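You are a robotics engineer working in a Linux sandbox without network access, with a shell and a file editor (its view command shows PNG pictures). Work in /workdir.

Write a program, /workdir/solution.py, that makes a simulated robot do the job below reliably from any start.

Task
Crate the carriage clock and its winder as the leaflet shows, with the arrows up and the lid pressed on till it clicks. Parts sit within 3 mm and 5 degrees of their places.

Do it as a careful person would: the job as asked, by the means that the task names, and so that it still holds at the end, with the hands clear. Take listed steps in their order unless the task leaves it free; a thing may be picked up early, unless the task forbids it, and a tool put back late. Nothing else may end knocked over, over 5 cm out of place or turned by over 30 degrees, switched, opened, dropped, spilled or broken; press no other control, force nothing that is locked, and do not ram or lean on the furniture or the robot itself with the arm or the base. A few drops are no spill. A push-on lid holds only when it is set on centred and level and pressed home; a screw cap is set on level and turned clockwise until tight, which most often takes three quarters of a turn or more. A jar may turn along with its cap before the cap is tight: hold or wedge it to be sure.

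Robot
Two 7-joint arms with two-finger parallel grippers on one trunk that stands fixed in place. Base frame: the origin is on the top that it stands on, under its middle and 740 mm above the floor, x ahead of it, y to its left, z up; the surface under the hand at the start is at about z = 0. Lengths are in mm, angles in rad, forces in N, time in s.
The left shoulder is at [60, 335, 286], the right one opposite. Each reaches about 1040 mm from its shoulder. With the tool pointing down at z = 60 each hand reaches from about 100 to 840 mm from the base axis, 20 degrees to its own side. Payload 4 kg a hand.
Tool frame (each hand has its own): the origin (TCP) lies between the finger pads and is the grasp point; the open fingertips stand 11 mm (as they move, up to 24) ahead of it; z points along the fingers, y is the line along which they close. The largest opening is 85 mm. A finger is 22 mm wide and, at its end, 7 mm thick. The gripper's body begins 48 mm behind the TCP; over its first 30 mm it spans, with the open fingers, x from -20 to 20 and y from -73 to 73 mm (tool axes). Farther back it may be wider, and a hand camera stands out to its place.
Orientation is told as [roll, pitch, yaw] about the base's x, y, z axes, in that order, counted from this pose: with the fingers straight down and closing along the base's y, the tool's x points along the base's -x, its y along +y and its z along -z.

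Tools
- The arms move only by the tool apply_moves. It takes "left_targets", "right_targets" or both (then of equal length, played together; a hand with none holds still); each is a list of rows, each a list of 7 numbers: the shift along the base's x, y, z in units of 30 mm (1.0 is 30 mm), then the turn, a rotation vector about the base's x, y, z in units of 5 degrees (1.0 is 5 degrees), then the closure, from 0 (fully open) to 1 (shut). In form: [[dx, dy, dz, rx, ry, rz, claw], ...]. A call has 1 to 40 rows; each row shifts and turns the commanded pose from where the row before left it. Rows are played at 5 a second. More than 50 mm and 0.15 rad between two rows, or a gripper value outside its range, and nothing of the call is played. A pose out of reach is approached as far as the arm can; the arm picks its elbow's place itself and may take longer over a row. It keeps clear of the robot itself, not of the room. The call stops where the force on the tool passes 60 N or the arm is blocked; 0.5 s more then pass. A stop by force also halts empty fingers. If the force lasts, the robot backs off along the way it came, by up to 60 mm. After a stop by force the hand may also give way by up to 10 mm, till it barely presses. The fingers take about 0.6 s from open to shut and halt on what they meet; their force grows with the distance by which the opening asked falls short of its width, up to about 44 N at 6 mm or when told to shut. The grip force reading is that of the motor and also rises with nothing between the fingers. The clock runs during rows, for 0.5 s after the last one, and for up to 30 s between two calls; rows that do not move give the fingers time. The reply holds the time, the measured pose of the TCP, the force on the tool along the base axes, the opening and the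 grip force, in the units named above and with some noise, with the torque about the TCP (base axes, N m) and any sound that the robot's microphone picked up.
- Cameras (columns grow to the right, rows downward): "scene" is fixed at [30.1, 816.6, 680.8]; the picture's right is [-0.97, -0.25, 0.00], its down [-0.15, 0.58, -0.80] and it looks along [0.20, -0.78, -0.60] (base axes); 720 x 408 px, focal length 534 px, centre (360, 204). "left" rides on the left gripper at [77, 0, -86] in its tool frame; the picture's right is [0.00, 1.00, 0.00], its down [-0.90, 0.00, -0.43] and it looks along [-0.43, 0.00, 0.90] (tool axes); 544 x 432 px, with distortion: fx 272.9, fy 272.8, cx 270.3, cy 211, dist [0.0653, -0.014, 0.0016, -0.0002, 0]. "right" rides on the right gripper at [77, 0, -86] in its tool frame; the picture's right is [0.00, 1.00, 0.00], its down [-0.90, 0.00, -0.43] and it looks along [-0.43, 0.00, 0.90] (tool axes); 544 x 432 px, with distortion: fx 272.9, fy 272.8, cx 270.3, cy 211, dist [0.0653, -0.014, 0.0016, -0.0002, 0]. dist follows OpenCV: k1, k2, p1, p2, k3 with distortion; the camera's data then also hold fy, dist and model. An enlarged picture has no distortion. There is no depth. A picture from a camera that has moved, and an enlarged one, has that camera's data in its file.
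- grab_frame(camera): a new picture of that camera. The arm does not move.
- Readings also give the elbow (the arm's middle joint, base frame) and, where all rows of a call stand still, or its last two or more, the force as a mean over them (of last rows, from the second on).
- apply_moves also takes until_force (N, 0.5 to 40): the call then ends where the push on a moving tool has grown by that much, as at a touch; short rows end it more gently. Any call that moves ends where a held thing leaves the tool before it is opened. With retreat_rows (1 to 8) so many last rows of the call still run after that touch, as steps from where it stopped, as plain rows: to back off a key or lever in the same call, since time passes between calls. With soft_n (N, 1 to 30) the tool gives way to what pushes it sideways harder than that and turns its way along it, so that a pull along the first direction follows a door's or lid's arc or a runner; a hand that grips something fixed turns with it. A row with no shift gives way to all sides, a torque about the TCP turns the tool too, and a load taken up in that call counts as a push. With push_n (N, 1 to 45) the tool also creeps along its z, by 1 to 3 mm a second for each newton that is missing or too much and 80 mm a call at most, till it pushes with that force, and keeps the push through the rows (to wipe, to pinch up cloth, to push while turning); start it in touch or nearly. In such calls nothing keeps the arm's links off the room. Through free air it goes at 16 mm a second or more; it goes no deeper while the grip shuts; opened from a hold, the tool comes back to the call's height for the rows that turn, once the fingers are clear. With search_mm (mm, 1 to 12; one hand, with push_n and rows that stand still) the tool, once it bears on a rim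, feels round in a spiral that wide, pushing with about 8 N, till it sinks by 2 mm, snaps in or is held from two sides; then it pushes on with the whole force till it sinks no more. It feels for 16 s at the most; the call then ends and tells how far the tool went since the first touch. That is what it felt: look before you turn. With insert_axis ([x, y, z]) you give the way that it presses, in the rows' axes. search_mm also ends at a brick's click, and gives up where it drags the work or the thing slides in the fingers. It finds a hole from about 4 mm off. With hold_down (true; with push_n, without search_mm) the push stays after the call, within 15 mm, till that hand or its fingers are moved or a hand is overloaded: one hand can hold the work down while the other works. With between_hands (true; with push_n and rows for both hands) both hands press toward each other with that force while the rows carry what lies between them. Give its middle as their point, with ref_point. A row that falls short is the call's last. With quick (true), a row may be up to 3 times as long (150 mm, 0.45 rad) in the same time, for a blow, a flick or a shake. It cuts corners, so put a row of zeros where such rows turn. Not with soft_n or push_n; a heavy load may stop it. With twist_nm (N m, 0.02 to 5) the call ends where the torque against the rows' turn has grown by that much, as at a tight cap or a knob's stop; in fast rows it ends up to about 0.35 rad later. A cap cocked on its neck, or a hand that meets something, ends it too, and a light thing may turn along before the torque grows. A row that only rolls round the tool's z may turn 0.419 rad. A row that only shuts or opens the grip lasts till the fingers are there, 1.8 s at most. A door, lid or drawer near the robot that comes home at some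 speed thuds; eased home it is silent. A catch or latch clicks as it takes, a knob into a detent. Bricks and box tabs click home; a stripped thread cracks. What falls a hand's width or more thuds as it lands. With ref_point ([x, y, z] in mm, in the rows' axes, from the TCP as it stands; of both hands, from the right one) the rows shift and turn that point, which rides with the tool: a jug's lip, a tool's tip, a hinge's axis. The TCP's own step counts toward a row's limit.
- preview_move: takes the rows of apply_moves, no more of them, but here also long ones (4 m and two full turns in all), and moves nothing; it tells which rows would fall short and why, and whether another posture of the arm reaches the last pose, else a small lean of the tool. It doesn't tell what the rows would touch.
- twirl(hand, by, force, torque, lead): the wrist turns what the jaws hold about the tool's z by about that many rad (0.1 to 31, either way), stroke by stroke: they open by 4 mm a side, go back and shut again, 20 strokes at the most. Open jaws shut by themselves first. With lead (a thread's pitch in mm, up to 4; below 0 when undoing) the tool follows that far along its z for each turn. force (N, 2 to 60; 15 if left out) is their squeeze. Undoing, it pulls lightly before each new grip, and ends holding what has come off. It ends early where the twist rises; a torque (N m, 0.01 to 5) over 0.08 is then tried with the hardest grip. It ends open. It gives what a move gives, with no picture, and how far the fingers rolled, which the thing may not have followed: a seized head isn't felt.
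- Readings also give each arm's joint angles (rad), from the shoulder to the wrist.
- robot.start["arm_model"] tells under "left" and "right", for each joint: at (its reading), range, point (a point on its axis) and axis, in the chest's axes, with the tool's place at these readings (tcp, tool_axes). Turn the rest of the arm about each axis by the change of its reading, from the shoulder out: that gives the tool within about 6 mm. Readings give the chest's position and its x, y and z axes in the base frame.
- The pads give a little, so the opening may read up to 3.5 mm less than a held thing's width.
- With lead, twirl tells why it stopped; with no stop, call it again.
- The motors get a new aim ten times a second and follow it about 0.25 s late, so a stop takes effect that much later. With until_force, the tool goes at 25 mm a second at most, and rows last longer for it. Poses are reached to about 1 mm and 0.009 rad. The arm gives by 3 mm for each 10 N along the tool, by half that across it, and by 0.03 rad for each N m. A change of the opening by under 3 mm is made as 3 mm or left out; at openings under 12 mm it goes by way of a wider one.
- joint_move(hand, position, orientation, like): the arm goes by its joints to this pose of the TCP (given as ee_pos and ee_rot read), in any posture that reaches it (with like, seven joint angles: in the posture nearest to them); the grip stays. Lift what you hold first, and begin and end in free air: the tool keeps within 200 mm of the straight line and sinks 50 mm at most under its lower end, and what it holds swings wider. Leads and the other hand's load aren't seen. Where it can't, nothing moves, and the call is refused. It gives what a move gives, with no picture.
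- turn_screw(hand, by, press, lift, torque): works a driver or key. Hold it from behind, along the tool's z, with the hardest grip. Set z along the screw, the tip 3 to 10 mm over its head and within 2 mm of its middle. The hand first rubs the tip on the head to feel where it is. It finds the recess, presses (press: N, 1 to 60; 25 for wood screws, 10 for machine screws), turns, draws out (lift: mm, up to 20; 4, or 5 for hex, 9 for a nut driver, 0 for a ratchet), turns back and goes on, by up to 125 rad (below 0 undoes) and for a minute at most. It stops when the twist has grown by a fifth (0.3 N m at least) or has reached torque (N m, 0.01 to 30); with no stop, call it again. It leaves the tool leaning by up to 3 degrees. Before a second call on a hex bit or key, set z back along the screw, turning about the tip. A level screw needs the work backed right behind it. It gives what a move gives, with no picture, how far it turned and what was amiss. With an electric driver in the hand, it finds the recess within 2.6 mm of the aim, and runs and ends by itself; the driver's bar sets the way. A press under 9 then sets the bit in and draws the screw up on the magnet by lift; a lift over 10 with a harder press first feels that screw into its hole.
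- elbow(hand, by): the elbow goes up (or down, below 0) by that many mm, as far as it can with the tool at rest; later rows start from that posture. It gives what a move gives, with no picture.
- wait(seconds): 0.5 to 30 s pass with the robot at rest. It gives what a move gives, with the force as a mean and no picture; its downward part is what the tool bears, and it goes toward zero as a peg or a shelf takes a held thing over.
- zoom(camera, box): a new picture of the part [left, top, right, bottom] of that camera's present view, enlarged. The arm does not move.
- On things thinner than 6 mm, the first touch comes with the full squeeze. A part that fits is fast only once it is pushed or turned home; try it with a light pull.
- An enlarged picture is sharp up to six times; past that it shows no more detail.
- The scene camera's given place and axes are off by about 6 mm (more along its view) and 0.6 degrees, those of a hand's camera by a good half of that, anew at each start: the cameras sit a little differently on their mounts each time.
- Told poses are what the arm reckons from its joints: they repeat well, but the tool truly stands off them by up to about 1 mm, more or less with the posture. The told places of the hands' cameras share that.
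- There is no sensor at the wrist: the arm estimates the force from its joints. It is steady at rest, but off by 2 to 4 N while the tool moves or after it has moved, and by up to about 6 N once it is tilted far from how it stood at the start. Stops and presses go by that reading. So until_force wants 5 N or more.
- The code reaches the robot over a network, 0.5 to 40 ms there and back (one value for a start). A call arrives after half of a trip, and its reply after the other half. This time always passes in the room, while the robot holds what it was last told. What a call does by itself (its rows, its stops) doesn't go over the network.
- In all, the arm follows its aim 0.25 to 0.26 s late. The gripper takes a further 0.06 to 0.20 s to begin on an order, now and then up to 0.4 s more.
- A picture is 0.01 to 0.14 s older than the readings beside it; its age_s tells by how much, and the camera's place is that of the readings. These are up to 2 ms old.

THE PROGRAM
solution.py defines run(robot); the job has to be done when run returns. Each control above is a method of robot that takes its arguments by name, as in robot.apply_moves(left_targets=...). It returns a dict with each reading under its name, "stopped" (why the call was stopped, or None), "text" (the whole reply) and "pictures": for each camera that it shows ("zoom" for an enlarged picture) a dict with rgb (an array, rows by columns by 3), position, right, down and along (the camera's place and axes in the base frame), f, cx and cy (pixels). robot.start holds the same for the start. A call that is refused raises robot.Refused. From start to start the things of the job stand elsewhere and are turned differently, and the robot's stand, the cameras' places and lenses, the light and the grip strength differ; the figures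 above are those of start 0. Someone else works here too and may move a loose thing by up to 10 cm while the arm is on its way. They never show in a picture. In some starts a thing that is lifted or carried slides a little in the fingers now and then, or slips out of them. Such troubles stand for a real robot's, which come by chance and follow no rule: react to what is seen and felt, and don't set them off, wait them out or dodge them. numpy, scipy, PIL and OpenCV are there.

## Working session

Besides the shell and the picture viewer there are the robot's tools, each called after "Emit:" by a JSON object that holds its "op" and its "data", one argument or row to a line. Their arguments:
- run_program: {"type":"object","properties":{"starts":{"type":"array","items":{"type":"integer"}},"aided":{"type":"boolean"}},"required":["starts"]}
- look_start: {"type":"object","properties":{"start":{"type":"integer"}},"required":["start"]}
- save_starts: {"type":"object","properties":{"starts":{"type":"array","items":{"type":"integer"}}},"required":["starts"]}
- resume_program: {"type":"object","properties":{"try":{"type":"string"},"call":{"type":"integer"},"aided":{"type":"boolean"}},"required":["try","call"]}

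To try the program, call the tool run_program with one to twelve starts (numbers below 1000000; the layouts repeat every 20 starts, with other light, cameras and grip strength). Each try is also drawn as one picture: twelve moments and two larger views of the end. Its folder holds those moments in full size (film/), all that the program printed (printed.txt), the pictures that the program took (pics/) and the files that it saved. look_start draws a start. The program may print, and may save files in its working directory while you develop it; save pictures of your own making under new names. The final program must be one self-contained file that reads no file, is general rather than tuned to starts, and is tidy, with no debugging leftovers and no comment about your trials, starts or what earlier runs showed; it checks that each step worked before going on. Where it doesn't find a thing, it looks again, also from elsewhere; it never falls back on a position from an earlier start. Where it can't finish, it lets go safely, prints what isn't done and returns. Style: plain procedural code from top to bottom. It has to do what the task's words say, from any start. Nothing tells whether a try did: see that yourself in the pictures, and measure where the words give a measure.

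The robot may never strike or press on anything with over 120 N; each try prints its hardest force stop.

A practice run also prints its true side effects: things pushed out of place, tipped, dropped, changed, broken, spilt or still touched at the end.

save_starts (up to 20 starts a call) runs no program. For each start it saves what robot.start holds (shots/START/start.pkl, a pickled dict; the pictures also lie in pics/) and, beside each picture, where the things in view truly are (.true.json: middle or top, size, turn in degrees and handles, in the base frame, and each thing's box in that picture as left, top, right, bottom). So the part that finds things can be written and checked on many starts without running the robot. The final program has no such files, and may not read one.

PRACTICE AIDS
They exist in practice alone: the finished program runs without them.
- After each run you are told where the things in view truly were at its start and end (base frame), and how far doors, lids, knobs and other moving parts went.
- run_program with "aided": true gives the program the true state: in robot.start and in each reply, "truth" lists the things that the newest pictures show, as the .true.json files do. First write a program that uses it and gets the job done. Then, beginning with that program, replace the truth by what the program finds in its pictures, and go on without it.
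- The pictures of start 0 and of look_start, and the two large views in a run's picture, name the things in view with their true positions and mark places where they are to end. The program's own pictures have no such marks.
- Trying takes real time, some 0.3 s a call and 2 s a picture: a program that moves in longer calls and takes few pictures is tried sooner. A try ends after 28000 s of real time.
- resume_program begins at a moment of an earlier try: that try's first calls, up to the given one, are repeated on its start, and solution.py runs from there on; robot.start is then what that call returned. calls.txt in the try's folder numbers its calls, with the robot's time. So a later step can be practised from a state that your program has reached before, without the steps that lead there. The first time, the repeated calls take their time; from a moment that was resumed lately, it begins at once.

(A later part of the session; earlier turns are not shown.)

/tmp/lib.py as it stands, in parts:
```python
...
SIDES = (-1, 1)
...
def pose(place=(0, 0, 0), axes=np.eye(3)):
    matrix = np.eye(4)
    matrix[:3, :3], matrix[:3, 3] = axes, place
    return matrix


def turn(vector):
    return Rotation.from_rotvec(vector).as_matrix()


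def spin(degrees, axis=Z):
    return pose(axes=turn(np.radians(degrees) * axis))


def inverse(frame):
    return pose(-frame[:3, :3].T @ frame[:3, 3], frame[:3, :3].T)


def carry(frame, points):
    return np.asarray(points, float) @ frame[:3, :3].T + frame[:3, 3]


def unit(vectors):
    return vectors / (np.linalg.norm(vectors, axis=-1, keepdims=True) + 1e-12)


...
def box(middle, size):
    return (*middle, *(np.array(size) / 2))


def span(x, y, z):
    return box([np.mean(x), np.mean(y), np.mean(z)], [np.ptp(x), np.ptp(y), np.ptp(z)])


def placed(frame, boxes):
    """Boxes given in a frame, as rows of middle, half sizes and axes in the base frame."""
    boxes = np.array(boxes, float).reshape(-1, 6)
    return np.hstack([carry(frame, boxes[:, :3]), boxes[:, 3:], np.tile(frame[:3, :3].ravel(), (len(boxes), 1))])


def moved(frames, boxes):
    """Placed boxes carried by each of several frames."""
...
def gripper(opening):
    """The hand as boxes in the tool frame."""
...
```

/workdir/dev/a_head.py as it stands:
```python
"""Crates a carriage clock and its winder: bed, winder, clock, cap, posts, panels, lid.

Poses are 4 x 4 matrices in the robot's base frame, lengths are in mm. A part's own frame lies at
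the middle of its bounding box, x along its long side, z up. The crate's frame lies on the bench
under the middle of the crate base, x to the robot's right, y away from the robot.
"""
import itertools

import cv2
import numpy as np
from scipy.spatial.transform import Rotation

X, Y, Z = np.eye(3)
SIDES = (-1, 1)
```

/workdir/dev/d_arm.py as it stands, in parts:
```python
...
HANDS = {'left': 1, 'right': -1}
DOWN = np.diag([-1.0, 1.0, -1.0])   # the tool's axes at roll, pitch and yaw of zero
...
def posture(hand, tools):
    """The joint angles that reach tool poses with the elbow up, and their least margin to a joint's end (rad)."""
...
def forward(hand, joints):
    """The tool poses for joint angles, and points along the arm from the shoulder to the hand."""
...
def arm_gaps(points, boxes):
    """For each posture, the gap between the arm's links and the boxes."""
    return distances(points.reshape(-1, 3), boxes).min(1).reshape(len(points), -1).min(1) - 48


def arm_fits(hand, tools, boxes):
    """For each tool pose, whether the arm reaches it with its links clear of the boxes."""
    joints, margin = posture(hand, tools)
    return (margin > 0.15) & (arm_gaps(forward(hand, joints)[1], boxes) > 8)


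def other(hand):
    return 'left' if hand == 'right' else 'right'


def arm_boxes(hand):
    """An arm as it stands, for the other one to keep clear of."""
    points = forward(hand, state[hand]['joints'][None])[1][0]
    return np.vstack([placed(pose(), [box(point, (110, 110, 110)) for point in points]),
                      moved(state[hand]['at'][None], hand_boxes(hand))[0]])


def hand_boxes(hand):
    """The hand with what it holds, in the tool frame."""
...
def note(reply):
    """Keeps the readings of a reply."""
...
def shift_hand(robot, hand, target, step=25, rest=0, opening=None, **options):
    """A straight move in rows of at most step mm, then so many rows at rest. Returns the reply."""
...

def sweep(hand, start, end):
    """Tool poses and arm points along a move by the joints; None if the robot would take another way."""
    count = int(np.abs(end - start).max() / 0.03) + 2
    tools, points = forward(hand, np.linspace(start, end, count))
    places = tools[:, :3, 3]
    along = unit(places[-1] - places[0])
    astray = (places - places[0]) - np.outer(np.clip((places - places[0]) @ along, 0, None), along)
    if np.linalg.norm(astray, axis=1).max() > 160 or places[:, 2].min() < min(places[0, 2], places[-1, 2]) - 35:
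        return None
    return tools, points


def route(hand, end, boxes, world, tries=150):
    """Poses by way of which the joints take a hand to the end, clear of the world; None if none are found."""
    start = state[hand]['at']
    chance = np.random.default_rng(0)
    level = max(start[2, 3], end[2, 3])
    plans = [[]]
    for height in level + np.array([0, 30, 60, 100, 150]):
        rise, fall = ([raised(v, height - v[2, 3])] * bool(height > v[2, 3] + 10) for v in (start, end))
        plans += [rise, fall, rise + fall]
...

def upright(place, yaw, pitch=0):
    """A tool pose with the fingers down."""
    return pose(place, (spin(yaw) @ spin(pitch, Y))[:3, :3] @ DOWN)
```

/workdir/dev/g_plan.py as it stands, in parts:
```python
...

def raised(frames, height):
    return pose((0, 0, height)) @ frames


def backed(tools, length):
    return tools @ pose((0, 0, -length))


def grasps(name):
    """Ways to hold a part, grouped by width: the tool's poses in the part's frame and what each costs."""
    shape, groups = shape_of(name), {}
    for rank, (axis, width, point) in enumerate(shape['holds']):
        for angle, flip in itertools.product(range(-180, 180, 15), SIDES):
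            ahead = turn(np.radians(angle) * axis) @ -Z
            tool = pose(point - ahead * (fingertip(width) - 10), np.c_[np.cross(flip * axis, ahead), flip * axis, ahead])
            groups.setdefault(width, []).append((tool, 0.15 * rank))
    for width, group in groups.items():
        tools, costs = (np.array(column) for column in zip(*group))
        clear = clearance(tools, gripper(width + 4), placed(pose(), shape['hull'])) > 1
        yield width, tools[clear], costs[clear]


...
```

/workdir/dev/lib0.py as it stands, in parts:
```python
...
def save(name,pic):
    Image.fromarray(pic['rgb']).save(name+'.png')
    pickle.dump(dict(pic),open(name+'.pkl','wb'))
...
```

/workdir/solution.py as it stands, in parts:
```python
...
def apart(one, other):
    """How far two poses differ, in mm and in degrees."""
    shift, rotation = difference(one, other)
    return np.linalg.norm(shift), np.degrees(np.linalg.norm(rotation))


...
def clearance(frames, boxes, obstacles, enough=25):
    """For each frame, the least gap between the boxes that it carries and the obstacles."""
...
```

```bash
cd /workdir; cat > dev/e_edges.py <<'E'


# ---------------------------------------------------------------- measuring poses by their edges

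def within(points, boxes):
    return (np.abs(points[:, None] - boxes[:, :3]) < boxes[:, 3:6]).all(2).any(1)


def outline(solids, spacing):
    """Points on the outer edges of a union of rounded boxes, as rows of place, two face normals and radius."""
    solids, rows = np.array(solids, float), []
    for solid, k, a, b in itertools.product(solids, range(3), SIDES, SIDES):
        along, one, two = np.roll(np.eye(3), -k, 0) * [[1], [a], [b]]
        length = solid[3 + k] - min(solid[6], 1) - 0.5
        count = max(round(2 * length / spacing), 2) if length > 1 else 0
        for share in (np.arange(count) + 0.5) / count * 2 - 1:
            rows.append([*(solid[:3] + (one + two) * solid[3:6] + along * length * share), *one, *two, solid[6]])
    rows = np.array(rows)
    buried = [within(rows[:, :3] + 0.1 * (a * rows[:, 3:6] + b * rows[:, 6:9]), solids) for a, b in ((1, 1), (1, -1), (-1, 1))]
    return rows[~np.any(buried, axis=0)]


def shaded(eye, points, boxes):
    """Whether a box lies between the eye and each point."""
    axes = boxes[:, 6:].reshape(-1, 3, 3)
    origin = np.einsum('bj,bjk->bk', eye - boxes[:, :3], axes)
    ray = ((points - eye) @ axes.transpose(1, 0, 2).reshape(3, -1)).reshape(len(points), len(boxes), 3) + 1e-9
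    ends = np.stack([(side * boxes[:, 3:6] - origin) / ray for side in SIDES])
    return (np.maximum(ends.min(0).max(2), 0) < np.minimum(ends.max(0).min(2), 1)).any(1)


def project(view, points):
    """The pixels of points, and their depths."""
    local = carry(inverse(view['at']), points)
    return view['f'] * local[..., :2] / np.maximum(local[..., 2:], 1) + view['centre'], local[..., 2]


def in_picture(view, pixels, border=4):
    return ((pixels > border) & (pixels < np.array(view['rgb'].shape[1::-1]) - 1 - border)).all(-1)


def seen_edges(view, shape, frame, blockers):
    """The points of a shape's edges that a view shows, and the edges' directions."""
    edges, eye = shape['edges'], view['at'][:3, 3]
    points, radius = carry(frame, edges[:, :3]), edges[:, 9:]
    one, two = edges[:, 3:6] @ frame[:3, :3].T, edges[:, 6:9] @ frame[:3, :3].T
    along, sight = np.cross(one, two), unit(eye - points)
    facing = np.array([(sight * normal).sum(1) for normal in (one, two)])
    crease = facing.min(0) > 0
    outward = unit(np.cross(along, sight))
    outward *= np.sign((outward * (one + two)).sum(1, keepdims=True))
    keep = np.where(crease, (facing.min(0) > 0.12) & (radius[:, 0] < 2.5), facing.max(0) > 0.05)
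    keep &= in_picture(view, project(view, points)[0])
    own = placed(frame, np.array(shape['solids'])[:, :6])
    keep[keep] = ~shaded(eye, (points + 0.3 * (one + two))[keep], np.vstack([own, blockers]))
    points += radius * (np.where(crease[:, None], unit(one + two), outward) - one - two)
    return points[keep], along[keep]


def displaced(pivot, change):
    """The motion by a shift and a rotation vector, both given in the pivot's frame."""
    return pivot @ pose(change[:3], turn(change[3:])) @ inverse(pivot)


def edge_profiles(view, points, along, pivot, step, count):
    """Across each edge point: the picture's contrast in steps of so many pixels, and how motions move the point."""
    pixels, depth = project(view, points)
    tangent = unit(project(view, points + along)[0] - pixels)
    normal = tangent[:, ::-1] * (1, -1)
    image = cv2.GaussianBlur(view['rgb'], (0, 0), max(0.6 * step, 0.7))
    line = pixels[:, None] + normal[:, None] * step * np.arange(-count - 1, count + 2)[:, None]
    colours = np.mean([cv2.remap(image, (line + tangent[:, None] * slide).astype(np.float32), None, cv2.INTER_LINEAR,
                                 borderMode=cv2.BORDER_REPLICATE) for slide in (-3, -1.5, 0, 1.5, 3)], axis=0)
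    contrast = np.linalg.norm(colours[:, 2:] - colours[:, :-2], axis=2) / (colours.mean((1, 2))[:, None] + 30)
    rays = np.c_[normal, -(normal * (pixels - view['centre'])).sum(1) / view['f']] * view['f'] / depth[:, None]
    rays = rays @ view['at'][:3, :3].T @ pivot[:3, :3]
    return contrast, np.c_[rays, np.cross(carry(inverse(pivot), points), rays)] / step


def hunt(contrast, slopes, centre):
    """The change, in units of the expected spread, that lays most edge points on contrast."""
    chance, count = np.random.default_rng(0), contrast.shape[1] // 2
    strength = (contrast / (contrast + 0.15)).astype(np.float32)
    best, scatter = np.zeros(6), np.eye(6)
    for blur in (2.0, 1.2, 0.8, 0.5):
        soft = np.pad(cv2.GaussianBlur(strength, (9, 1), blur), ((0, 0), (1, 1)))
        tries = np.vstack([best, chance.multivariate_normal(best, scatter, 1500)])
        columns = np.clip(np.rint(tries @ slopes.T).astype(int) + count + 1, 0, 2 * count + 2)
        score = soft[np.arange(len(soft)), columns].mean(1) - 0.002 * ((tries + centre) ** 2).sum(1)
        order = np.argsort(-score)
        best, scatter = tries[order[0]], 0.7 * np.cov(tries[order[:40]].T) + 0.02 * scatter
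    return best


def nearest_edges(contrast):
    """For each profile, how many steps away its best edge lies, and how clear that is (0 to 1)."""
    count, rows = contrast.shape[1] // 2, np.arange(len(contrast))
    inner = contrast[:, 1:-1]
    peaks = inner * (inner >= contrast[:, :-2]) * (inner > contrast[:, 2:])
    best = np.argmax(peaks * np.exp(-np.linspace(-1.5, 1.5, 2 * count - 1) ** 2), axis=1)
    before, peak, after = (contrast[rows, best + k] for k in range(3))
    offset = best + 1 - count + np.clip(0.5 * (after - before) / (2 * peak - before - after + 1e-9), -0.5, 0.5)
    return offset, np.clip((peaks[rows, best] - 0.03) / 0.09, 0, 1)


def fit(views, shape, frame, spread, blockers, pivot=None):
    """Fits a shape's pose to the edges in some views.

    spread tells how far off the given pose may be, along and about the pivot's axes (mm, degrees).
    Returns the pose, the share of its edge points that the views confirm, and their number.
    """
    pivot = pose(frame[:3, 3]) if pivot is None else pivot
    spread = np.r_[spread[:3], np.radians(spread[3:])]
    change = np.zeros(6)
    for share in (1, 0.4, 0, 0, 0):
        motion, found = displaced(pivot, change * spread), []
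        for view in views:
            points, along = seen_edges(view, shape, motion @ frame, np.vstack([blockers, view['hand']]))
            if len(points) > 3:
                scale = view['f'] / project(view, points)[1].mean()
                reach = 2.5 * scale * (spread[:3].max() + spread[3:].max() * np.linalg.norm(shape['size']) / 4)
                step = max(share * reach / 30, 0.15 * scale, 0.7)
                contrast, slopes = edge_profiles(view, points, along, motion @ pivot, step, 30 if share else 7)
                found.append((contrast, slopes * spread))
        if not found:
            return frame, 0, 0
        contrast, slopes = (np.vstack(column) for column in zip(*found))
        if share:
            change += share * hunt(contrast, share * slopes, change / share if share == 1 else np.zeros(6))
            continue
        offset, clearness = nearest_edges(contrast)
        update = np.zeros(6)
        for width in (3, 1.5, 1):
            weight = clearness / (1 + ((offset - slopes @ update) / width) ** 2) * min(30 / len(offset), 0.5)
            update = np.linalg.solve(slopes.T * weight @ slopes + np.eye(6), slopes.T * weight @ offset - change)
        change += update
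    support = np.mean(np.minimum(2 * clearness, 1) * (np.abs(offset - slopes @ update) < 2.5))
    return displaced(pivot, change * spread) @ frame, support, len(offset)
E
cat > dev/c_parts.py <<'E'


# ---------------------------------------------------------------- the parts and the room

MAT, DECK, RIM = 14, 54, 149        # heights of the board's mat, the base's deck and the posts' tops
SOCKETS = [(72 * a, 43 * b) for b in (1, -1) for a in (1, -1)]


def rounded(radius, boxes):
    return [(*entry, radius) for entry in boxes]


def slotted(x, y, z, floor, holes):
    """A block with square-cornered holes, given by their x and y ranges, that reach down to a floor."""
    xs, ys = (sorted({*limits, *(v for hole in holes for v in hole[k])}) for k, limits in enumerate((x, y)))
    cells = itertools.product(itertools.pairwise(xs), itertools.pairwise(ys))
    return [span(x, y, (z[0], floor))] + [
        span(u, v, (floor, z[1])) for u, v in cells
        if not any(a[0] < np.mean(u) < a[1] and b[0] < np.mean(v) < b[1] for a, b in holes)]


# size: the bounding box; solids: rounded boxes; holds: closing axis, width and the point for the pads
KINDS = {
    'base': dict(size=(184, 126, 46), solids=rounded(0.6, slotted(
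        (-92, 92), (-63, 63), (22, DECK), 30, [((x - 10.4, x + 10.4), (y - 10.4, y + 10.4)) for x, y in SOCKETS]))),
    'bed': dict(size=(118, 58, 30), holds=[(Y, 58, (x, 0, 5)) for x in (0, -20, 20, -40, 40)],
                solids=rounded(0.6, slotted((-59, 59), (-29, 29), (-15, 15), -5,
                                            [((-32, 32), (-21, 21)), ((42.5, 51.5), (-4.5, 4.5))]))),
    'winder': dict(size=(24, 7, 50), holds=[(Y, 4, (0, 0, 19)), (X, 24, (0, 0, 20))],
                   solids=rounded(0.6, [span((-12, 12), (-2, 2), (11, 25))]) + rounded(3.5, [span((-3.5, 3.5), (-3.5, 3.5), (-25, 5))])),
    'clock': dict(size=(62, 40, 72), holds=[(Y, 40, (x, 0, z)) for x in (0, -14, 14) for z in (22, 30)]
                  + [(X, 62, (0, y, z)) for y in (0, -8, 8) for z in (12, 22, 30)],
                  solids=rounded(1.5, [span((-31, 31), (-20, 20), (-36, 34))])),
    'cap': dict(size=(84, 58, 23), holds=[(Y, 58, (x, 0, z)) for x in (0, -18, 18) for z in (2, 6)],
                solids=rounded(0.6, [box((0, 0, 0), (84, 58, 23))])),
    'post': dict(size=(20, 20, 119), holds=[(axis, 20, (0, 0, z)) for axis in (X, Y) for z in (42, 25)],
                 solids=rounded(0.4, [box((0, 0, 0), (8, 8, 119))]
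                                + [box((6.6 * a, 6.6 * b, 0), (6.8, 6.8, 119)) for a in SIDES for b in SIDES])),
    'long panel': dict(size=(134, 5, 94), holds=[(Y, 5, (0, 0, 41))], solids=rounded(0.5, [box((0, 0, 0), (134, 5, 94))])),
    'short panel': dict(size=(76, 5, 94), holds=[(Y, 5, (0, 0, 34))], solids=rounded(0.5, [box((0, 0, 0), (76, 5, 94))])),
    'lid': dict(size=(176, 118, 34), holds=[(Y, 20, (x, 0, z)) for x in (0, -15, 15) for z in (12, 16)],
                solids=rounded(0.6, [span((-88, 88), (-59, 59), (-9, -1)), span((-55, 55), (-10, 10), (-1, 17))])),
}
for shape in KINDS.values():
    shape['hull'] = [box((0, 0, 0), shape['size'])]
KINDS['winder']['hull'] = [span((-12, 12), (-2, 2), (5, 25)), span((-3.5, 3.5), (-3.5, 3.5), (-25, 5))]
KINDS['lid']['hull'] = [span((-88, 88), (-59, 59), (-17, -1)), span((-55, 55), (-10, 10), (-1, 17))]

# name: kind, its place in the finished crate, and where the job board keeps it (None: it lies loose)
PARTS = {
    'foam bed': ('bed', pose((0, 0, DECK + 15)), None),
    'winder': ('winder', pose((47, 0, 89)), pose((-345, -85, 43))),
    'clock': ('clock', pose((0, 0, 100)), None),
    'foam cap': ('cap', pose((0, 0, 135.5)), None),
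    **{f'post {i + 1}': ('post', pose((*SOCKETS[i], RIM - 59.5)), pose((-170 - 65 * i, 100, 77.5))) for i in range(4)},
    'far panel': ('long panel', pose((0, 43, DECK + 47)), pose((210, 60, MAT + 47))),
    'near panel': ('long panel', pose((0, -43, DECK + 47)), pose((210, 115, MAT + 47))),
    'left panel': ('short panel', pose((-72, 0, DECK + 47)) @ spin(90), pose((355, 60, MAT + 47))),
    'right panel': ('short panel', pose((72, 0, DECK + 47)) @ spin(90), pose((355, 115, MAT + 47))),
    'lid': ('lid', pose((0, 0, RIM + 9)), None),
}

BOARD = span((-440, 440), (-155, 155), (0, MAT))
FIXTURES = ([span((-92, 92), (-63, 63), (MAT, DECK))]
            + [span((s * 62, s * 101), (t * 33, t * 72), (MAT, 30)) for s in SIDES for t in SIDES]
            + [box((-170 - 65 * i, 100, 22), (34, 34, 16)) for i in range(4)] + [box((-345, -85, 22), (22, 22, 16))]
            + [box((x + s * reach, y, 20), (16, 20, 12)) for x, reach in ((210, 45), (355, 19)) for y in (60, 115)
               for s in SIDES])
ROOM = np.vstack([
    placed(pose(), [span((-900, 900), (60, 420), (654, 1200)), span((-900, 900), (64, 105), (642, 654))]    # shelf
           + [span((x - 14, x + 14), (105, 420), (615, 654)) for x in (-775, -262, 262, 775)]               # brackets
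           + [span((-900, 900), (400, 500), (0, 1200)), span((820, 900), (-900, 500), (0, 1200)),           # walls
              span((-800, -510), (-180, 180), (0, 80)), span((490, 760), (-180, 180), (0, 110))]),          # cloths
    placed(pose((0, 172, 0)) @ spin(-27, X), [span((-320, 320), (0, 10), (0, 300))])])                      # leaflet
BENCH = placed(pose(), [span((-1500, 1500), (-1500, 1500), (-50, 0))])
ROBOT = placed(pose(), [box((60, 330 * s, 170), (96, 96, 340)) for s in SIDES]
               + [box((0, 0, 50), (90, 90, 100)), span((-90, 65), (-32, 32), (70, 130)), span((-110, 35), (-25, 25), (130, 420))])

state = {}      # 'crate': its pose; 'parts': the poses of the parts found; 'left', 'right': the hands


def shape_of(name):
    return KINDS[PARTS[name][0]]


def obstacles(without=(), floor=True):
    """Everything known that stands still, as placed boxes."""
    found = [ROBOT] + [BENCH] * floor
    if state['crate'] is not None:
        found += [moved(state['crate'][None], ROOM)[0], placed(state['crate'], FIXTURES + [BOARD] * floor)]
    found += [placed(frame, shape_of(name)['hull']) for name, frame in state['parts'].items() if name not in without]
    return np.vstack(found)
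E
cat > dev/y_off.py <<'E'
# offline helpers
import pickle,glob,json,time,sys
from PIL import Image
np.set_printoptions(precision=2,suppress=True,linewidth=170)
for sh in KINDS.values():
    if 'edges' not in sh: sh['edges']=outline(sh['solids'],max(sh['size'])/30)
NONE=np.zeros((0,15))
def load(f,opening=None):
    q=pickle.load(open(f,'rb'))
    if 'at' in q: 
        v=dict(q); v['rgb']=(cv2.imdecode(q['rgb'],1) if q['rgb'].ndim==1 else q['rgb']).astype(np.float32); return v
    v=dict(q); v.update(rgb=q['rgb'].astype(np.float32),at=pose(q['position'],np.c_[q['right'],q['down'],q['along']]),centre=np.array([q['cx'],q['cy']]))
    v['hand']=moved(q['tool'][None],gripper(opening))[0] if opening is not None else NONE
    return v
def draw(v,items,zoom=2,blockers=NONE,gain=1.):
    im=cv2.resize(np.clip(v['rgb']*gain,0,255).astype(np.uint8),None,fx=zoom,fy=zoom,interpolation=cv2.INTER_CUBIC)
    for sh,fr,col in items:
        p,_=seen_edges(v,sh,fr,np.vstack([blockers,v['hand']]))
        for u in project(v,p)[0]: cv2.circle(im,tuple(int(round(c*8)) for c in (u+.5)*zoom-.5),10,col,-1,cv2.LINE_AA,3)
    return im
def sheet(ims,cols,out='/tmp/m1.png'):
    h=max(i.shape[0] for i in ims); w=max(i.shape[1] for i in ims); M=np.zeros((h*((len(ims)+cols-1)//cols),w*cols,3),np.uint8)
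    for k,i in enumerate(ims): M[k//cols*h:k//cols*h+i.shape[0],k%cols*w:k%cols*w+i.shape[1]]=i
    Image.fromarray(M).save(out)
def brief(T): return np.r_[T[:3,3],Rotation.from_matrix(T[:3,:3]).as_euler('xyz',degrees=True)].round(2)
E
cat > dev/mk.sh <<'E'
#!/bin/bash
cd /workdir; cat dev/[a-h]_*.py > /tmp/core.py; cat /tmp/core.py dev/y_off.py > /tmp/off.py
E
chmod +x dev/mk.sh; dev/mk.sh; cat > /tmp/t4.py <<'E'
exec(open('/tmp/off.py').read())
d='runs/009_start2/'; ims=[]; C=pose((335,80,0))@spin(-90)
for f,k,fr,op in (('foam_bed_pre','bed',pose((346,306,29))@spin(126),80),('foam_bed_done','base',C,68),('winder_pre','winder',pose((250,425,43))@spin(-90),46),('post_3_pre','post',pose((435,380,77.5))@spin(-90),42),('clock_pre','clock',pose((485,382,50))@spin(-100),68),('post_3_done','post',pose((292,8,89.5))@spin(-90),30)):
    v=load(d+f+'.pkl',op); t=time.time()
    bl=placed(C@PARTS['foam bed'][1],KINDS['bed']['hull']) if k=='base' else placed(C,FIXTURES) if k in('post','winder') else placed(pose((435,380,77.5)),KINDS['post']['hull']) if k=='clock' else NONE
    T,s,n=fit([v],KINDS[k],fr,(3,3,3,1,1,2),bl); print(f,brief(T)-brief(fr),round(s,2),n,round(time.time()-t,2))
    ims.append(draw(v,[(KINDS[k],T,(255,0,255))],1.25,bl))
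sheet(ims,3)
E
python3 /tmp/t4.py
```

```text
foam_bed_pre [0. 0. 0. 0. 0. 0.] 0 0 0.0
foam_bed_done [0. 0. 0. 0. 0. 0.] 0 0 0.0
winder_pre [0. 0. 0. 0. 0. 0.] 0 0 0.0
post_3_pre [0. 0. 0. 0. 0. 0.] 0 0 0.0
clock_pre [0. 0. 0. 0. 0. 0.] 0 0 0.0
post_3_done [0. 0. 0. 0. 0. 0.] 0 0 0.0
```

View /tmp/m1.png

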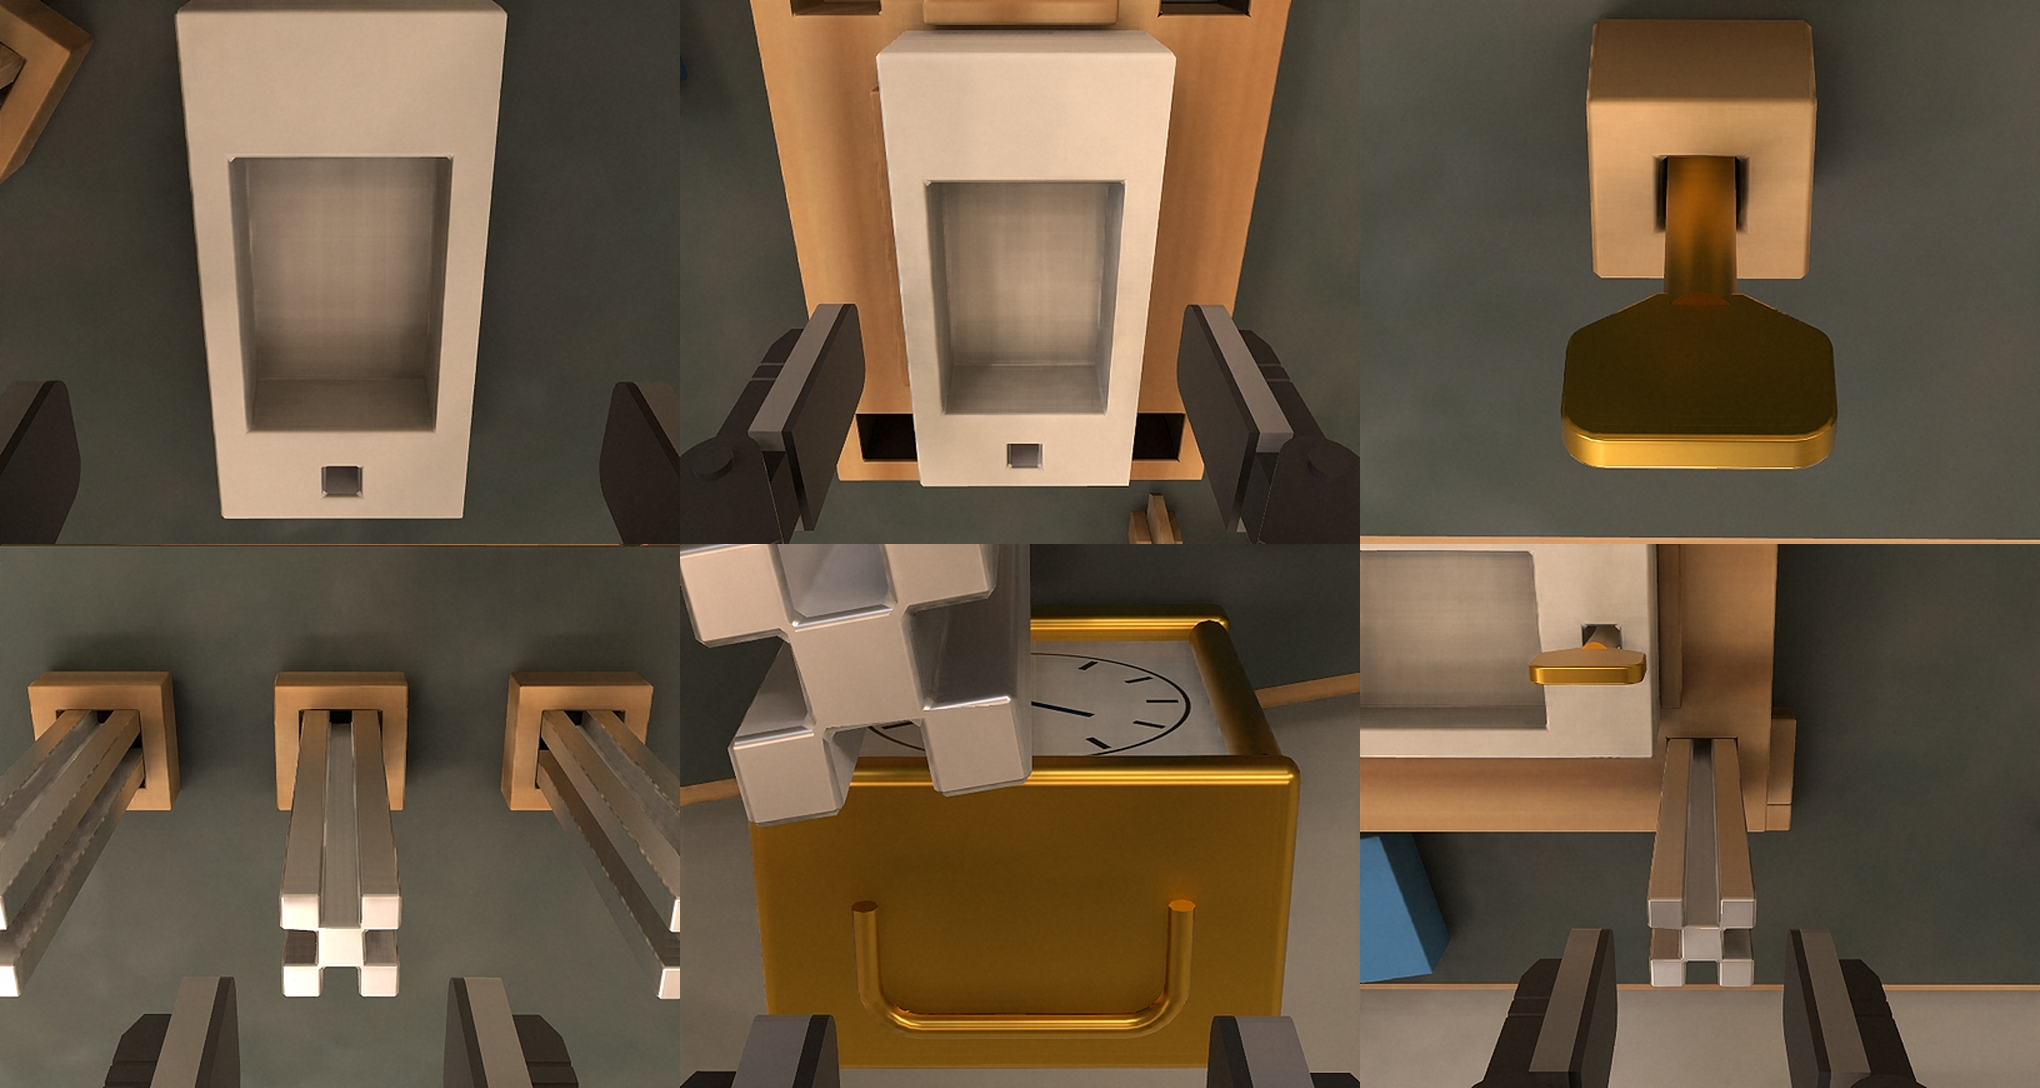

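```bash
cd /workdir; python3 - <<'E'
s=open('dev/e_edges.py').read()
s=s.replace("""    return (np.maximum(ends.min(0).max(2), 0) < np.minimum(ends.max(0).min(2), 1)).any(1)""","""    enters, leaves = ends.min(0).max(2), ends.max(0).min(2)
    return ((0 < enters) & (enters < np.minimum(leaves, 1))).any(1)""")
open('dev/e_edges.py','w').write(s)
E
dev/mk.sh; python3 /tmp/t4.py
```

```text
foam_bed_pre [-0.67  0.95 -0.87  0.31  0.22  0.02] 0.99 140 0.04
foam_bed_done [-0.56 -0.28 -0.43  0.02  0.23 -0.15] 1.0 53 0.02
winder_pre [-1.02  0.38  0.08 -0.44 -0.13 -0.05] 0.79 77 0.03
post_3_pre [-1.52  0.3  -2.98  1.06 -0.08 -0.53] 0.97 88 0.03
clock_pre [ 2.44 -0.36 -4.18  1.86  1.02  0.33] 0.93 106 0.03
post_3_done [-1.18 -0.02 -1.25  0.45 -0.08  0.2 ] 0.99 84 0.03
```

View /tmp/m1.png

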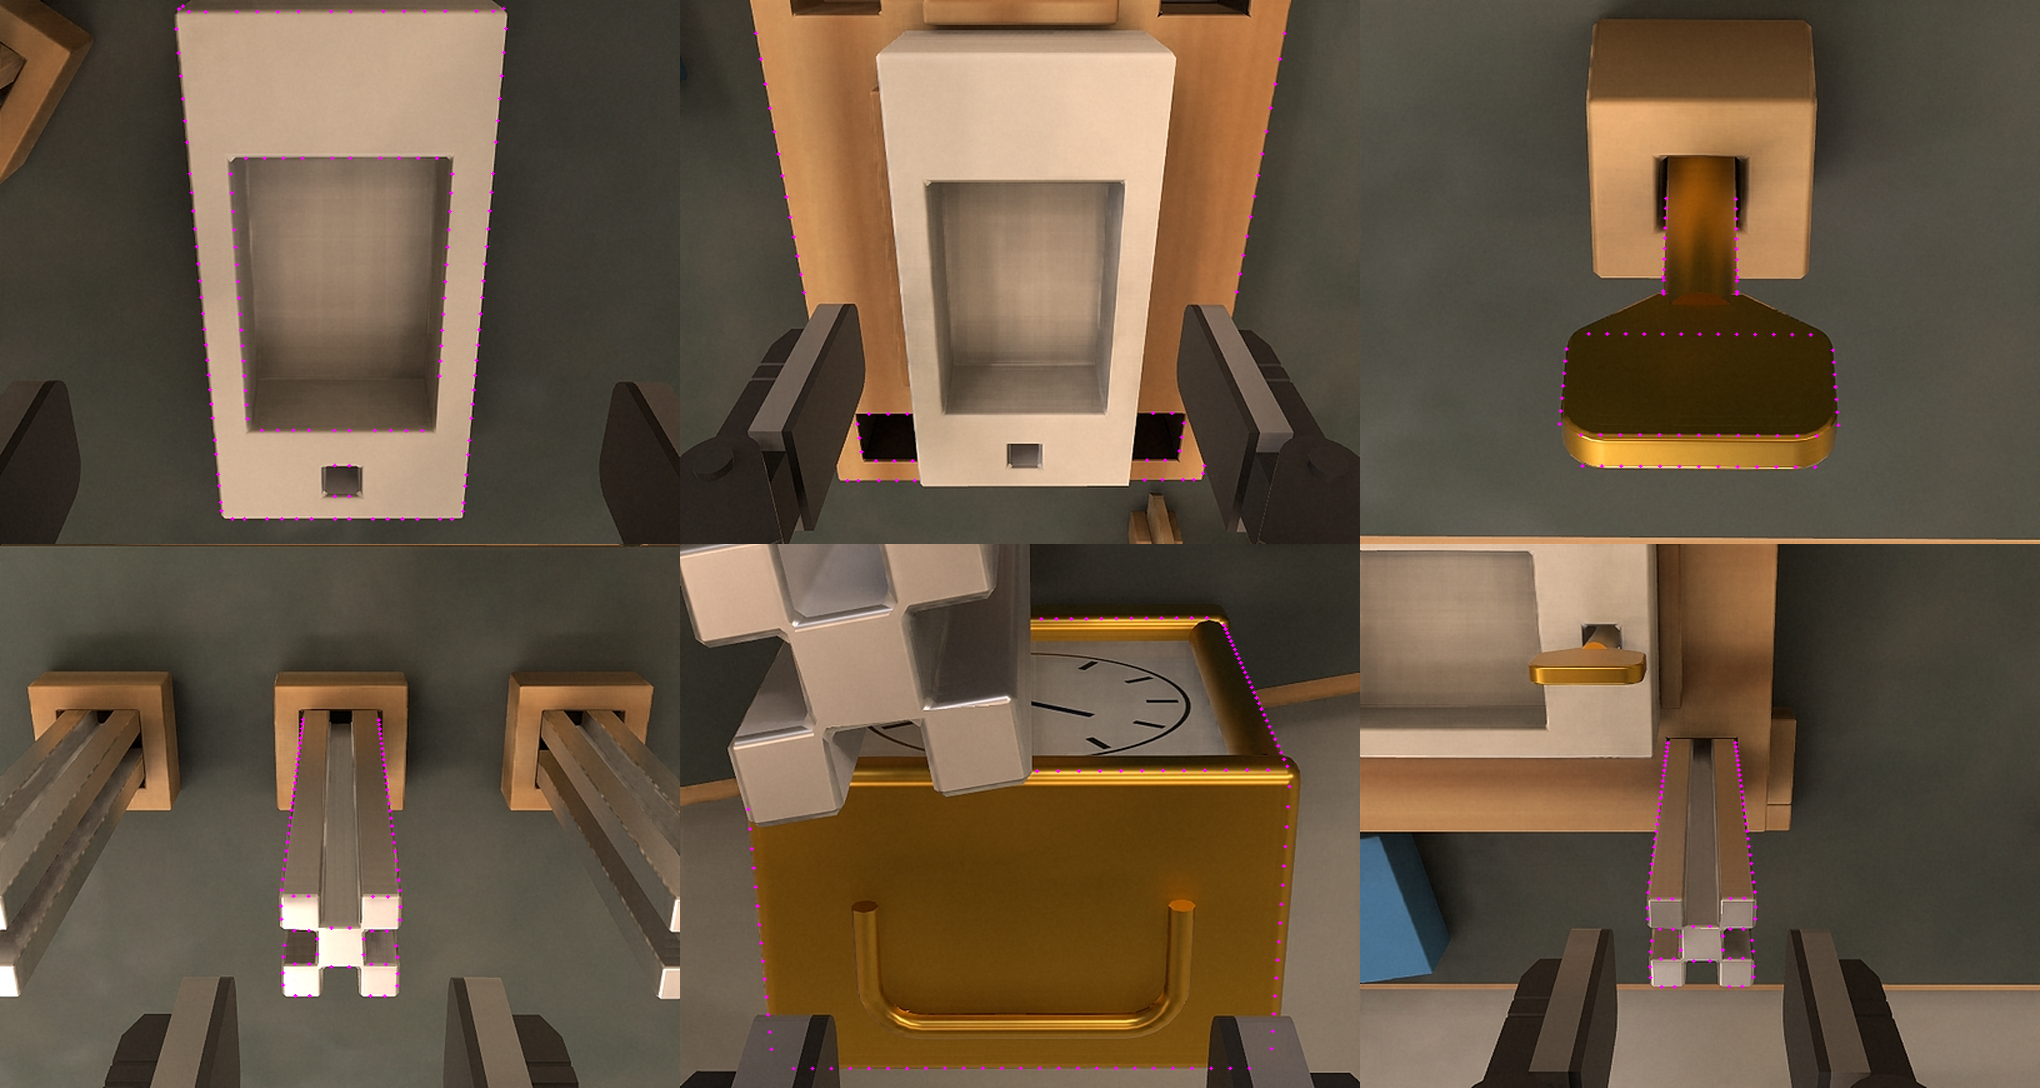

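```bash
cd /workdir; python3 - <<'E'
s=open('dev/d_arm.py').read()
i=s.index('def route(')
s=s[:i]+'''def route(hand, end, world, margin):
    """Poses by way of which the joints take a hand to the end, clear of the world; None if none are found."""
    arm, boxes, chance = state[hand], hand_boxes(hand), np.random.default_rng(0)
    ends = np.array([arm['at'], end])
    mixed = arm['joints'] + chance.uniform(-0.4, 1.4, (160, 1)).clip(0, 1) * (posture(hand, ends)[0][1] - arm['joints'])
    mixed[::3, 6] += chance.normal(0, 0.7, len(mixed[::3]))
    stops = forward(hand, mixed)[0]
    stops[::4, :3, :3] = turn(-0.3 * Y) @ stops[::4, :3, :3]
    stops[:, :3, 3] += chance.normal((-25, 0, 50), 55, (len(stops), 3))
    stops = np.concatenate([ends, *(raised(ends, height) for height in (30, 60, 100, 150)), stops])
    joints, spare = posture(hand, stops)
    joints[0], spare[0] = arm['joints'], 1
    tight = np.array([clearance(ends, boxes, world), arm_gaps(forward(hand, joints[:2])[1], world)]) - 1.5

    def clear(tools, points):
        away = np.linalg.norm(tools[:, None, :3, 3] - ends[:, :3, 3], axis=2)
        needed = np.min(tight[:, None] + np.maximum(away - 10, 0) / 15, axis=2).clip(None, margin)
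        return (clearance(tools, boxes, world) >= needed[0]) & (arm_gaps(points, world) >= needed[1])

    usable = (spare > 0.05) & clear(stops, forward(hand, joints)[1])
    costs = np.where(usable & usable[:, None], np.abs(joints - joints[:, None]).max(2) + 0.4, np.inf)
    checked = set()
    while len(checked) < 500:
        lengths, previous = dijkstra(costs, indices=1, return_predecessors=True)
        if np.isinf(lengths[0]):
            break
        path = [0]
        while path[-1] != 1:
            path.append(previous[path[-1]])
        for a, b in itertools.pairwise(path):
            if (a, b) not in checked:
                checked.add((a, b))
                leg = sweep(hand, joints[a], joints[b])
                if leg is None or not clear(*leg).all():
                    costs[a, b] = costs[b, a] = np.inf
                    break
        else:
            return stops[path[1:]]
    return None


def surroundings(hand):
    return np.vstack([obstacles([state[hand]['load']]), arm_boxes(other(hand))])


def travel(robot, hand, target):
    """Takes a hand to a pose through free air. Returns whether it got there with what it holds."""
    arm = state[hand]
    if max(apart(arm['at'], target)) < 2:
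        return True
    for margin in (15, 7):
        corners = route(hand, target, surroundings(hand), margin)
        if corners is not None:
            break
    else:
        return False
    for corner in corners:
        try:
            reply = note(robot.joint_move(
                hand=hand, position=corner[:3, 3].tolist(), like=posture(hand, corner[None])[0][0].tolist(),
                orientation=Rotation.from_matrix(corner[:3, :3] @ DOWN).as_euler('xyz').tolist()))
        except robot.Refused:
            return False
        arm['aim'] = arm['at'] if reply['stopped'] else corner
        if reply['stopped']:
            return False
    return True


def upright(place, yaw, pitch=0):
    """A tool pose with the fingers down."""
    return pose(place, (spin(yaw) @ spin(pitch, Y))[:3, :3] @ DOWN)


def feasible(hand, tools, gap):
    """Those of some tool poses at which hand and arm stand free, with the joint travel to each."""
    world = obstacles([state[hand]['load']])
    tools = tools[arm_fits(hand, tools, world)]
    tools = tools[clearance(tools, hand_boxes(hand), world) > gap] if len(tools) else tools
    return tools, np.abs(posture(hand, tools)[0] - state[hand]['joints']).max(1) if len(tools) else np.zeros(0)


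def park(robot, hand):
    """Swings an arm out to its own side, as far as the room allows."""
    roll = np.clip(state[hand]['joints'][6], -2.7, 2.7)
    tools = forward(hand, np.array([(-heading, 0, 0, 1.95, 0, 1.19, roll) for heading in (1.2, 0.9, 0.6, 0.3, 0)]))[0]
    return any(travel(robot, hand, tool) for tool in feasible(hand, tools, 20)[0])


def draw_back(robot):
    """Brings both hands out from under the shelf, low enough to pass below its edge."""
    for hand, arm in ((hand, state[hand]) for hand in HANDS):
        place = arm['at'][:3, 3]
        if place[0] > 290:
            for x in (place[0], 270):
                shift_hand(robot, hand, pose((x, place[1], 225), arm['aim'][:3, :3]), step=35)
'''
s=s.replace('''def upright(place, yaw, pitch=0):
    """A tool pose with the fingers down."""''','''def upright(place, yaw, pitch=0):
    """A tool pose with the fingers down."""''')
s=s.replace('''def sweep(''','''def raised(frames, height):
    return pose((0, 0, height)) @ frames


def backed(tools, length):
    return tools @ pose((0, 0, -length))


def sweep(''')
open('dev/d_arm.py','w').write(s)
s=open('dev/g_plan.py').read()
s=s[:s.index('def raised')]+s[s.index('def grasps'):]
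open('dev/g_plan.py','w').write(s)
s=open('dev/a_head.py').read()
s=s.replace("from scipy.spatial","from scipy.sparse.csgraph import dijkstra\nfrom scipy.spatial")
open('dev/a_head.py','w').write(s)
s=open('dev/c_parts.py').read()
s=s.replace('''    if state['crate'] is not None:
        found +=''','''    if state['crate'] is None:
        found += [placed(pose(), [span((345, 900), (-1200, 1200), (642, 1200)), span((90, 700), (-1200, 1200), (0, 150))])]
    else:
        found +=''')
open('dev/c_parts.py','w').write(s)
E
cat > dev/f_look.py <<'E'


# ---------------------------------------------------------------- looking

def camera_of(picture):
    return pose(picture['position'], np.c_[picture['right'], picture['down'], picture['along']])


def look(robot, hand, points=None):
    """A picture by a hand's camera, enlarged round some points if any are given."""
    arm = state[hand]
    size = np.array(arm['lens']['rgb'].shape[1::-1])
    low, high = np.zeros(2), size
    if points is not None:
        pixels = project(dict(arm['lens'], at=arm['at'] @ arm['mount']), points)[0].clip(0, size)
        extent = size * np.clip(((np.ptp(pixels, axis=0) + 30) / size).max(), 1 / 6, 1)
        low = np.clip((pixels.min(0) + pixels.max(0) - extent) / 2, 0, size - extent)
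        high = low + extent
    picture = robot.zoom(camera=hand, box=np.r_[low, high].astype(int).tolist())['pictures']['zoom']
    return dict(rgb=picture['rgb'].astype(np.float32), at=arm['at'] @ arm['mount'], f=picture['f'],
                centre=np.array([picture['cx'], picture['cy']]), hand=moved(arm['at'][None], hand_boxes(hand))[0])


def go_and_see(robot, point, distance, hands=HANDS):
    """Takes the camera that is nearest to it to a plain view of a point. Returns that hand, or None."""
    options = []
    for hand in hands:
        tools = np.array([upright((0, 0, 0), yaw, pitch) for yaw in range(0, 360, 15) for pitch in (20, 0, -15, -30)])
        cameras = tools @ state[hand]['mount']
        sights = cameras[:, :3, :3] @ unit(np.array([0, -0.25, 1]))
        tools[:, :3, 3] = point - distance * sights - cameras[:, :3, 3]
        for tool, way in zip(*feasible(hand, tools, 20)):
            eye = (tool @ state[hand]['mount'])[:3, 3]
            options.append((way + 2 * np.arccos(unit(eye - point)[2]), hand, tool))
    for _, hand, tool in sorted(options, key=lambda option: option[0])[:6]:
        if clearance(tool[None], hand_boxes(hand), arm_boxes(other(hand)), 80)[0] < 80:
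            park(robot, other(hand))
        if travel(robot, hand, tool):
            return hand
    return None


def begin(robot):
    state.clear()
    state.update(crate=None, parts={}, busy='left', **{hand: dict(load=None, closure=0.0) for hand in HANDS})
    note(robot.start)
    for hand in HANDS:
        picture = robot.start['pictures'][hand]
        state[hand].update(aim=state[hand]['at'], mount=inverse(state[hand]['at']) @ camera_of(picture),
                           lens=dict(rgb=picture['rgb'], f=picture['f'], centre=np.array([picture['cx'], picture['cy']])))
E
cat > dev/x_util.py <<'E'

import pickle, time
from PIL import Image
def say(tag,h,r):
    extra=[l[:160] for l in r['text'].split('\n') if not l.startswith(('stopped in row','left_','right_','chest','t:','left joints','right joints','stops so far'))]
    print(tag,'STOP'*bool(r['stopped']),r['t'],r[h+'_ee_pos'],r[h+'_contact_force'],r[h+'_opening'],r[h+'_finger_force'],extra)
def keep(v,name,**kw):
    q=dict(v,**kw); q['rgb']=cv2.imencode('.png',v['rgb'].astype(np.uint8))[1].ravel(); pickle.dump(q,open(name+'.pkl','wb')); return v
TN={'foam bed':'foam bed','clock':'carriage clock','foam cap':'foam cap','lid':'crate lid','winder':'clock winder'}
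def brief(T): return np.r_[T[:3,3],Rotation.from_matrix(T[:3,:3]).as_euler('xyz',degrees=True)].round(2).tolist()
E
cat > dev/x_exp.py <<'E'
def run(robot):
    begin(robot); T=robot.start['truth']; b=[t for t in T if t['name']=='crate base'][0]
    draw_back(robot)
    for h in HANDS:
        a=state[h]; keep(look(robot,h),'first_'+h,tool=a['at'])
        keep(look(robot,h,carry(a['at'],[(11,-50,11),(11,50,11),(-11,50,-28),(-11,-50,-28)])),'fing_'+h,tool=a['at'],opening=a['opening'],mount=a['mount'])
    h=go_and_see(robot,np.array([300,0,30.]),430); keep(look(robot,h),'s0',tool=state[h]['at']); log=[h]
    state['crate']=pose((*b['centre'][:2],0))@spin(-90)
    state['parts']={n:state['crate']@r for n,(k,g,r) in PARTS.items() if r is not None}
    for k,p in enumerate(((-290,20,30),(290,-60,30),(-120,-130,30),(0,60,30))):
        h=go_and_see(robot,carry(state['crate'],p),420); log.append(h)
        if h: keep(look(robot,h),f's{k+1}',tool=state[h]['at'])
    for h in HANDS:
        log.append(park(robot,other(h)))
        g=go_and_see(robot,carry(state['crate'],(0,0,54)),230,[h]); log.append(g)
        if g: keep(look(robot,h,carry(state['crate'],[(a*92,b*63,54) for a in SIDES for b in SIDES])),'base_'+h,tool=state[h]['at'],mount=state[h]['mount'])
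    print(log)
E
dev/mk.sh; cat /tmp/core.py dev/x_util.py dev/x_exp.py > solution.py
cat > dev/y_fake.py <<'E'
# kinematic stand-in for the robot, for smoke tests
class Fake:
    class Refused(Exception): pass
    def __init__(s,n):
        s.start=pickle.load(open(f'/workdir/shots/{n}/start.pkl','rb')); T=[]
        for c in ('scene','left','right'): T+=json.load(open(f'/workdir/shots/{n}/pics/000_{c}.true.json'))['things']
        s.start['truth']=T; s.r={k:v for k,v in s.start.items()}; s.r.update(stopped=None,text=''); s.t=0; s.n=0
    def put(s,h,T):
        s.r[h+'_ee_pos']=T[:3,3].tolist(); s.r[h+'_ee_rot']=Rotation.from_matrix(T[:3,:3]@DOWN).as_euler('xyz').tolist(); s.r[h+'_joint angles']=posture(h,T[None])[0][0].tolist(); s.n+=1; s.r['t']=round(s.t,1); return dict(s.r)
    def joint_move(s,hand,position,like,orientation):
        s.t+=0.8+np.abs(np.array(like)-s.r[hand+'_joint angles']).max()/0.49
        return s.put(hand,pose(position,Rotation.from_euler('xyz',orientation).as_matrix()@DOWN))
    def apply_moves(s,**kw):
        h='left' if 'left_targets' in kw else 'right'; T=pose(s.r[h+'_ee_pos'],Rotation.from_euler('xyz',s.r[h+'_ee_rot']).as_matrix()@DOWN)
        for row in kw[h+'_targets']: T=pose(T[:3,3]+30*np.array(row[:3]),turn(np.radians(5*np.array(row[3:6])))@T[:3,:3]); s.t+=.2
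        s.t+=.5; s.r[h+'_opening']=85*(1-row[6]); return s.put(h,T)
    def zoom(s,camera,box): return dict(pictures=dict(zoom=s.start['pictures'][camera]))
E
cat > /tmp/t5.py <<'E'
exec(open('/tmp/off.py').read()); exec(open('/workdir/solution.py').read()); exec(open('/workdir/dev/y_fake.py').read())
keep=lambda *a,**k:0
for n in range(20):
    r=Fake(n); t=time.time(); run(r); print(n,round(r.t),r.n,round(time.time()-t,1))
E
python3 /tmp/t5.py | paste - -
```

```text
['left', 'left', 'right', 'left', 'left', True, 'left', True, 'right']	0 30 14 0.7
['left', 'left', 'right', 'left', 'left', True, 'left', True, 'right']	1 24 12 1.1
['right', 'left', 'right', 'left', 'right', True, 'left', True, 'right']	2 32 16 0.8
['right', 'left', 'right', 'left', 'right', True, 'left', True, 'right']	3 31 15 0.8
['right', 'left', 'right', 'right', 'right', True, 'left', True, 'right']	4 33 15 0.9
['right', 'left', 'right', 'right', 'right', True, 'left', True, 'right']	5 37 18 1.0
['right', 'left', 'right', 'left', 'left', True, 'left', True, 'right']	6 33 16 0.8
['left', 'left', 'right', 'left', 'left', True, 'left', True, 'right']	7 28 14 0.8
['right', 'left', 'right', 'left', 'left', True, 'left', True, 'right']	8 33 15 0.8
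['right', 'left', 'right', 'right', 'right', True, 'left', True, 'right']	9 31 13 2.1
['right', 'left', 'right', 'right', 'right', True, 'left', True, 'right']	10 29 13 2.7
['right', 'left', 'right', 'left', 'left', True, 'left', True, 'right']	11 32 15 1.0
['right', 'left', 'right', 'left', 'left', True, 'left', True, 'right']	12 28 14 1.1
['right', 'left', 'right', 'left', 'left', True, 'left', True, 'right']	13 28 14 1.3
['right', 'left', 'right', 'right', 'right', True, 'left', True, 'right']	14 31 15 2.0
['left', 'left', 'right', 'left', 'left', True, 'left', True, 'right']	15 26 14 1.4
['left', 'left', 'right', 'left', 'left', True, 'left', True, 'right']	16 28 14 1.1
['right', 'left', 'right', 'left', 'right', True, 'left', True, 'right']	17 32 16 1.4
['right', 'left', 'right', 'right', 'right', True, 'left', True, 'right']	18 31 15 2.4
['right', 'left', 'right', 'right', 'right', True, 'left', True, 'right']	19 34 17 1.2
```

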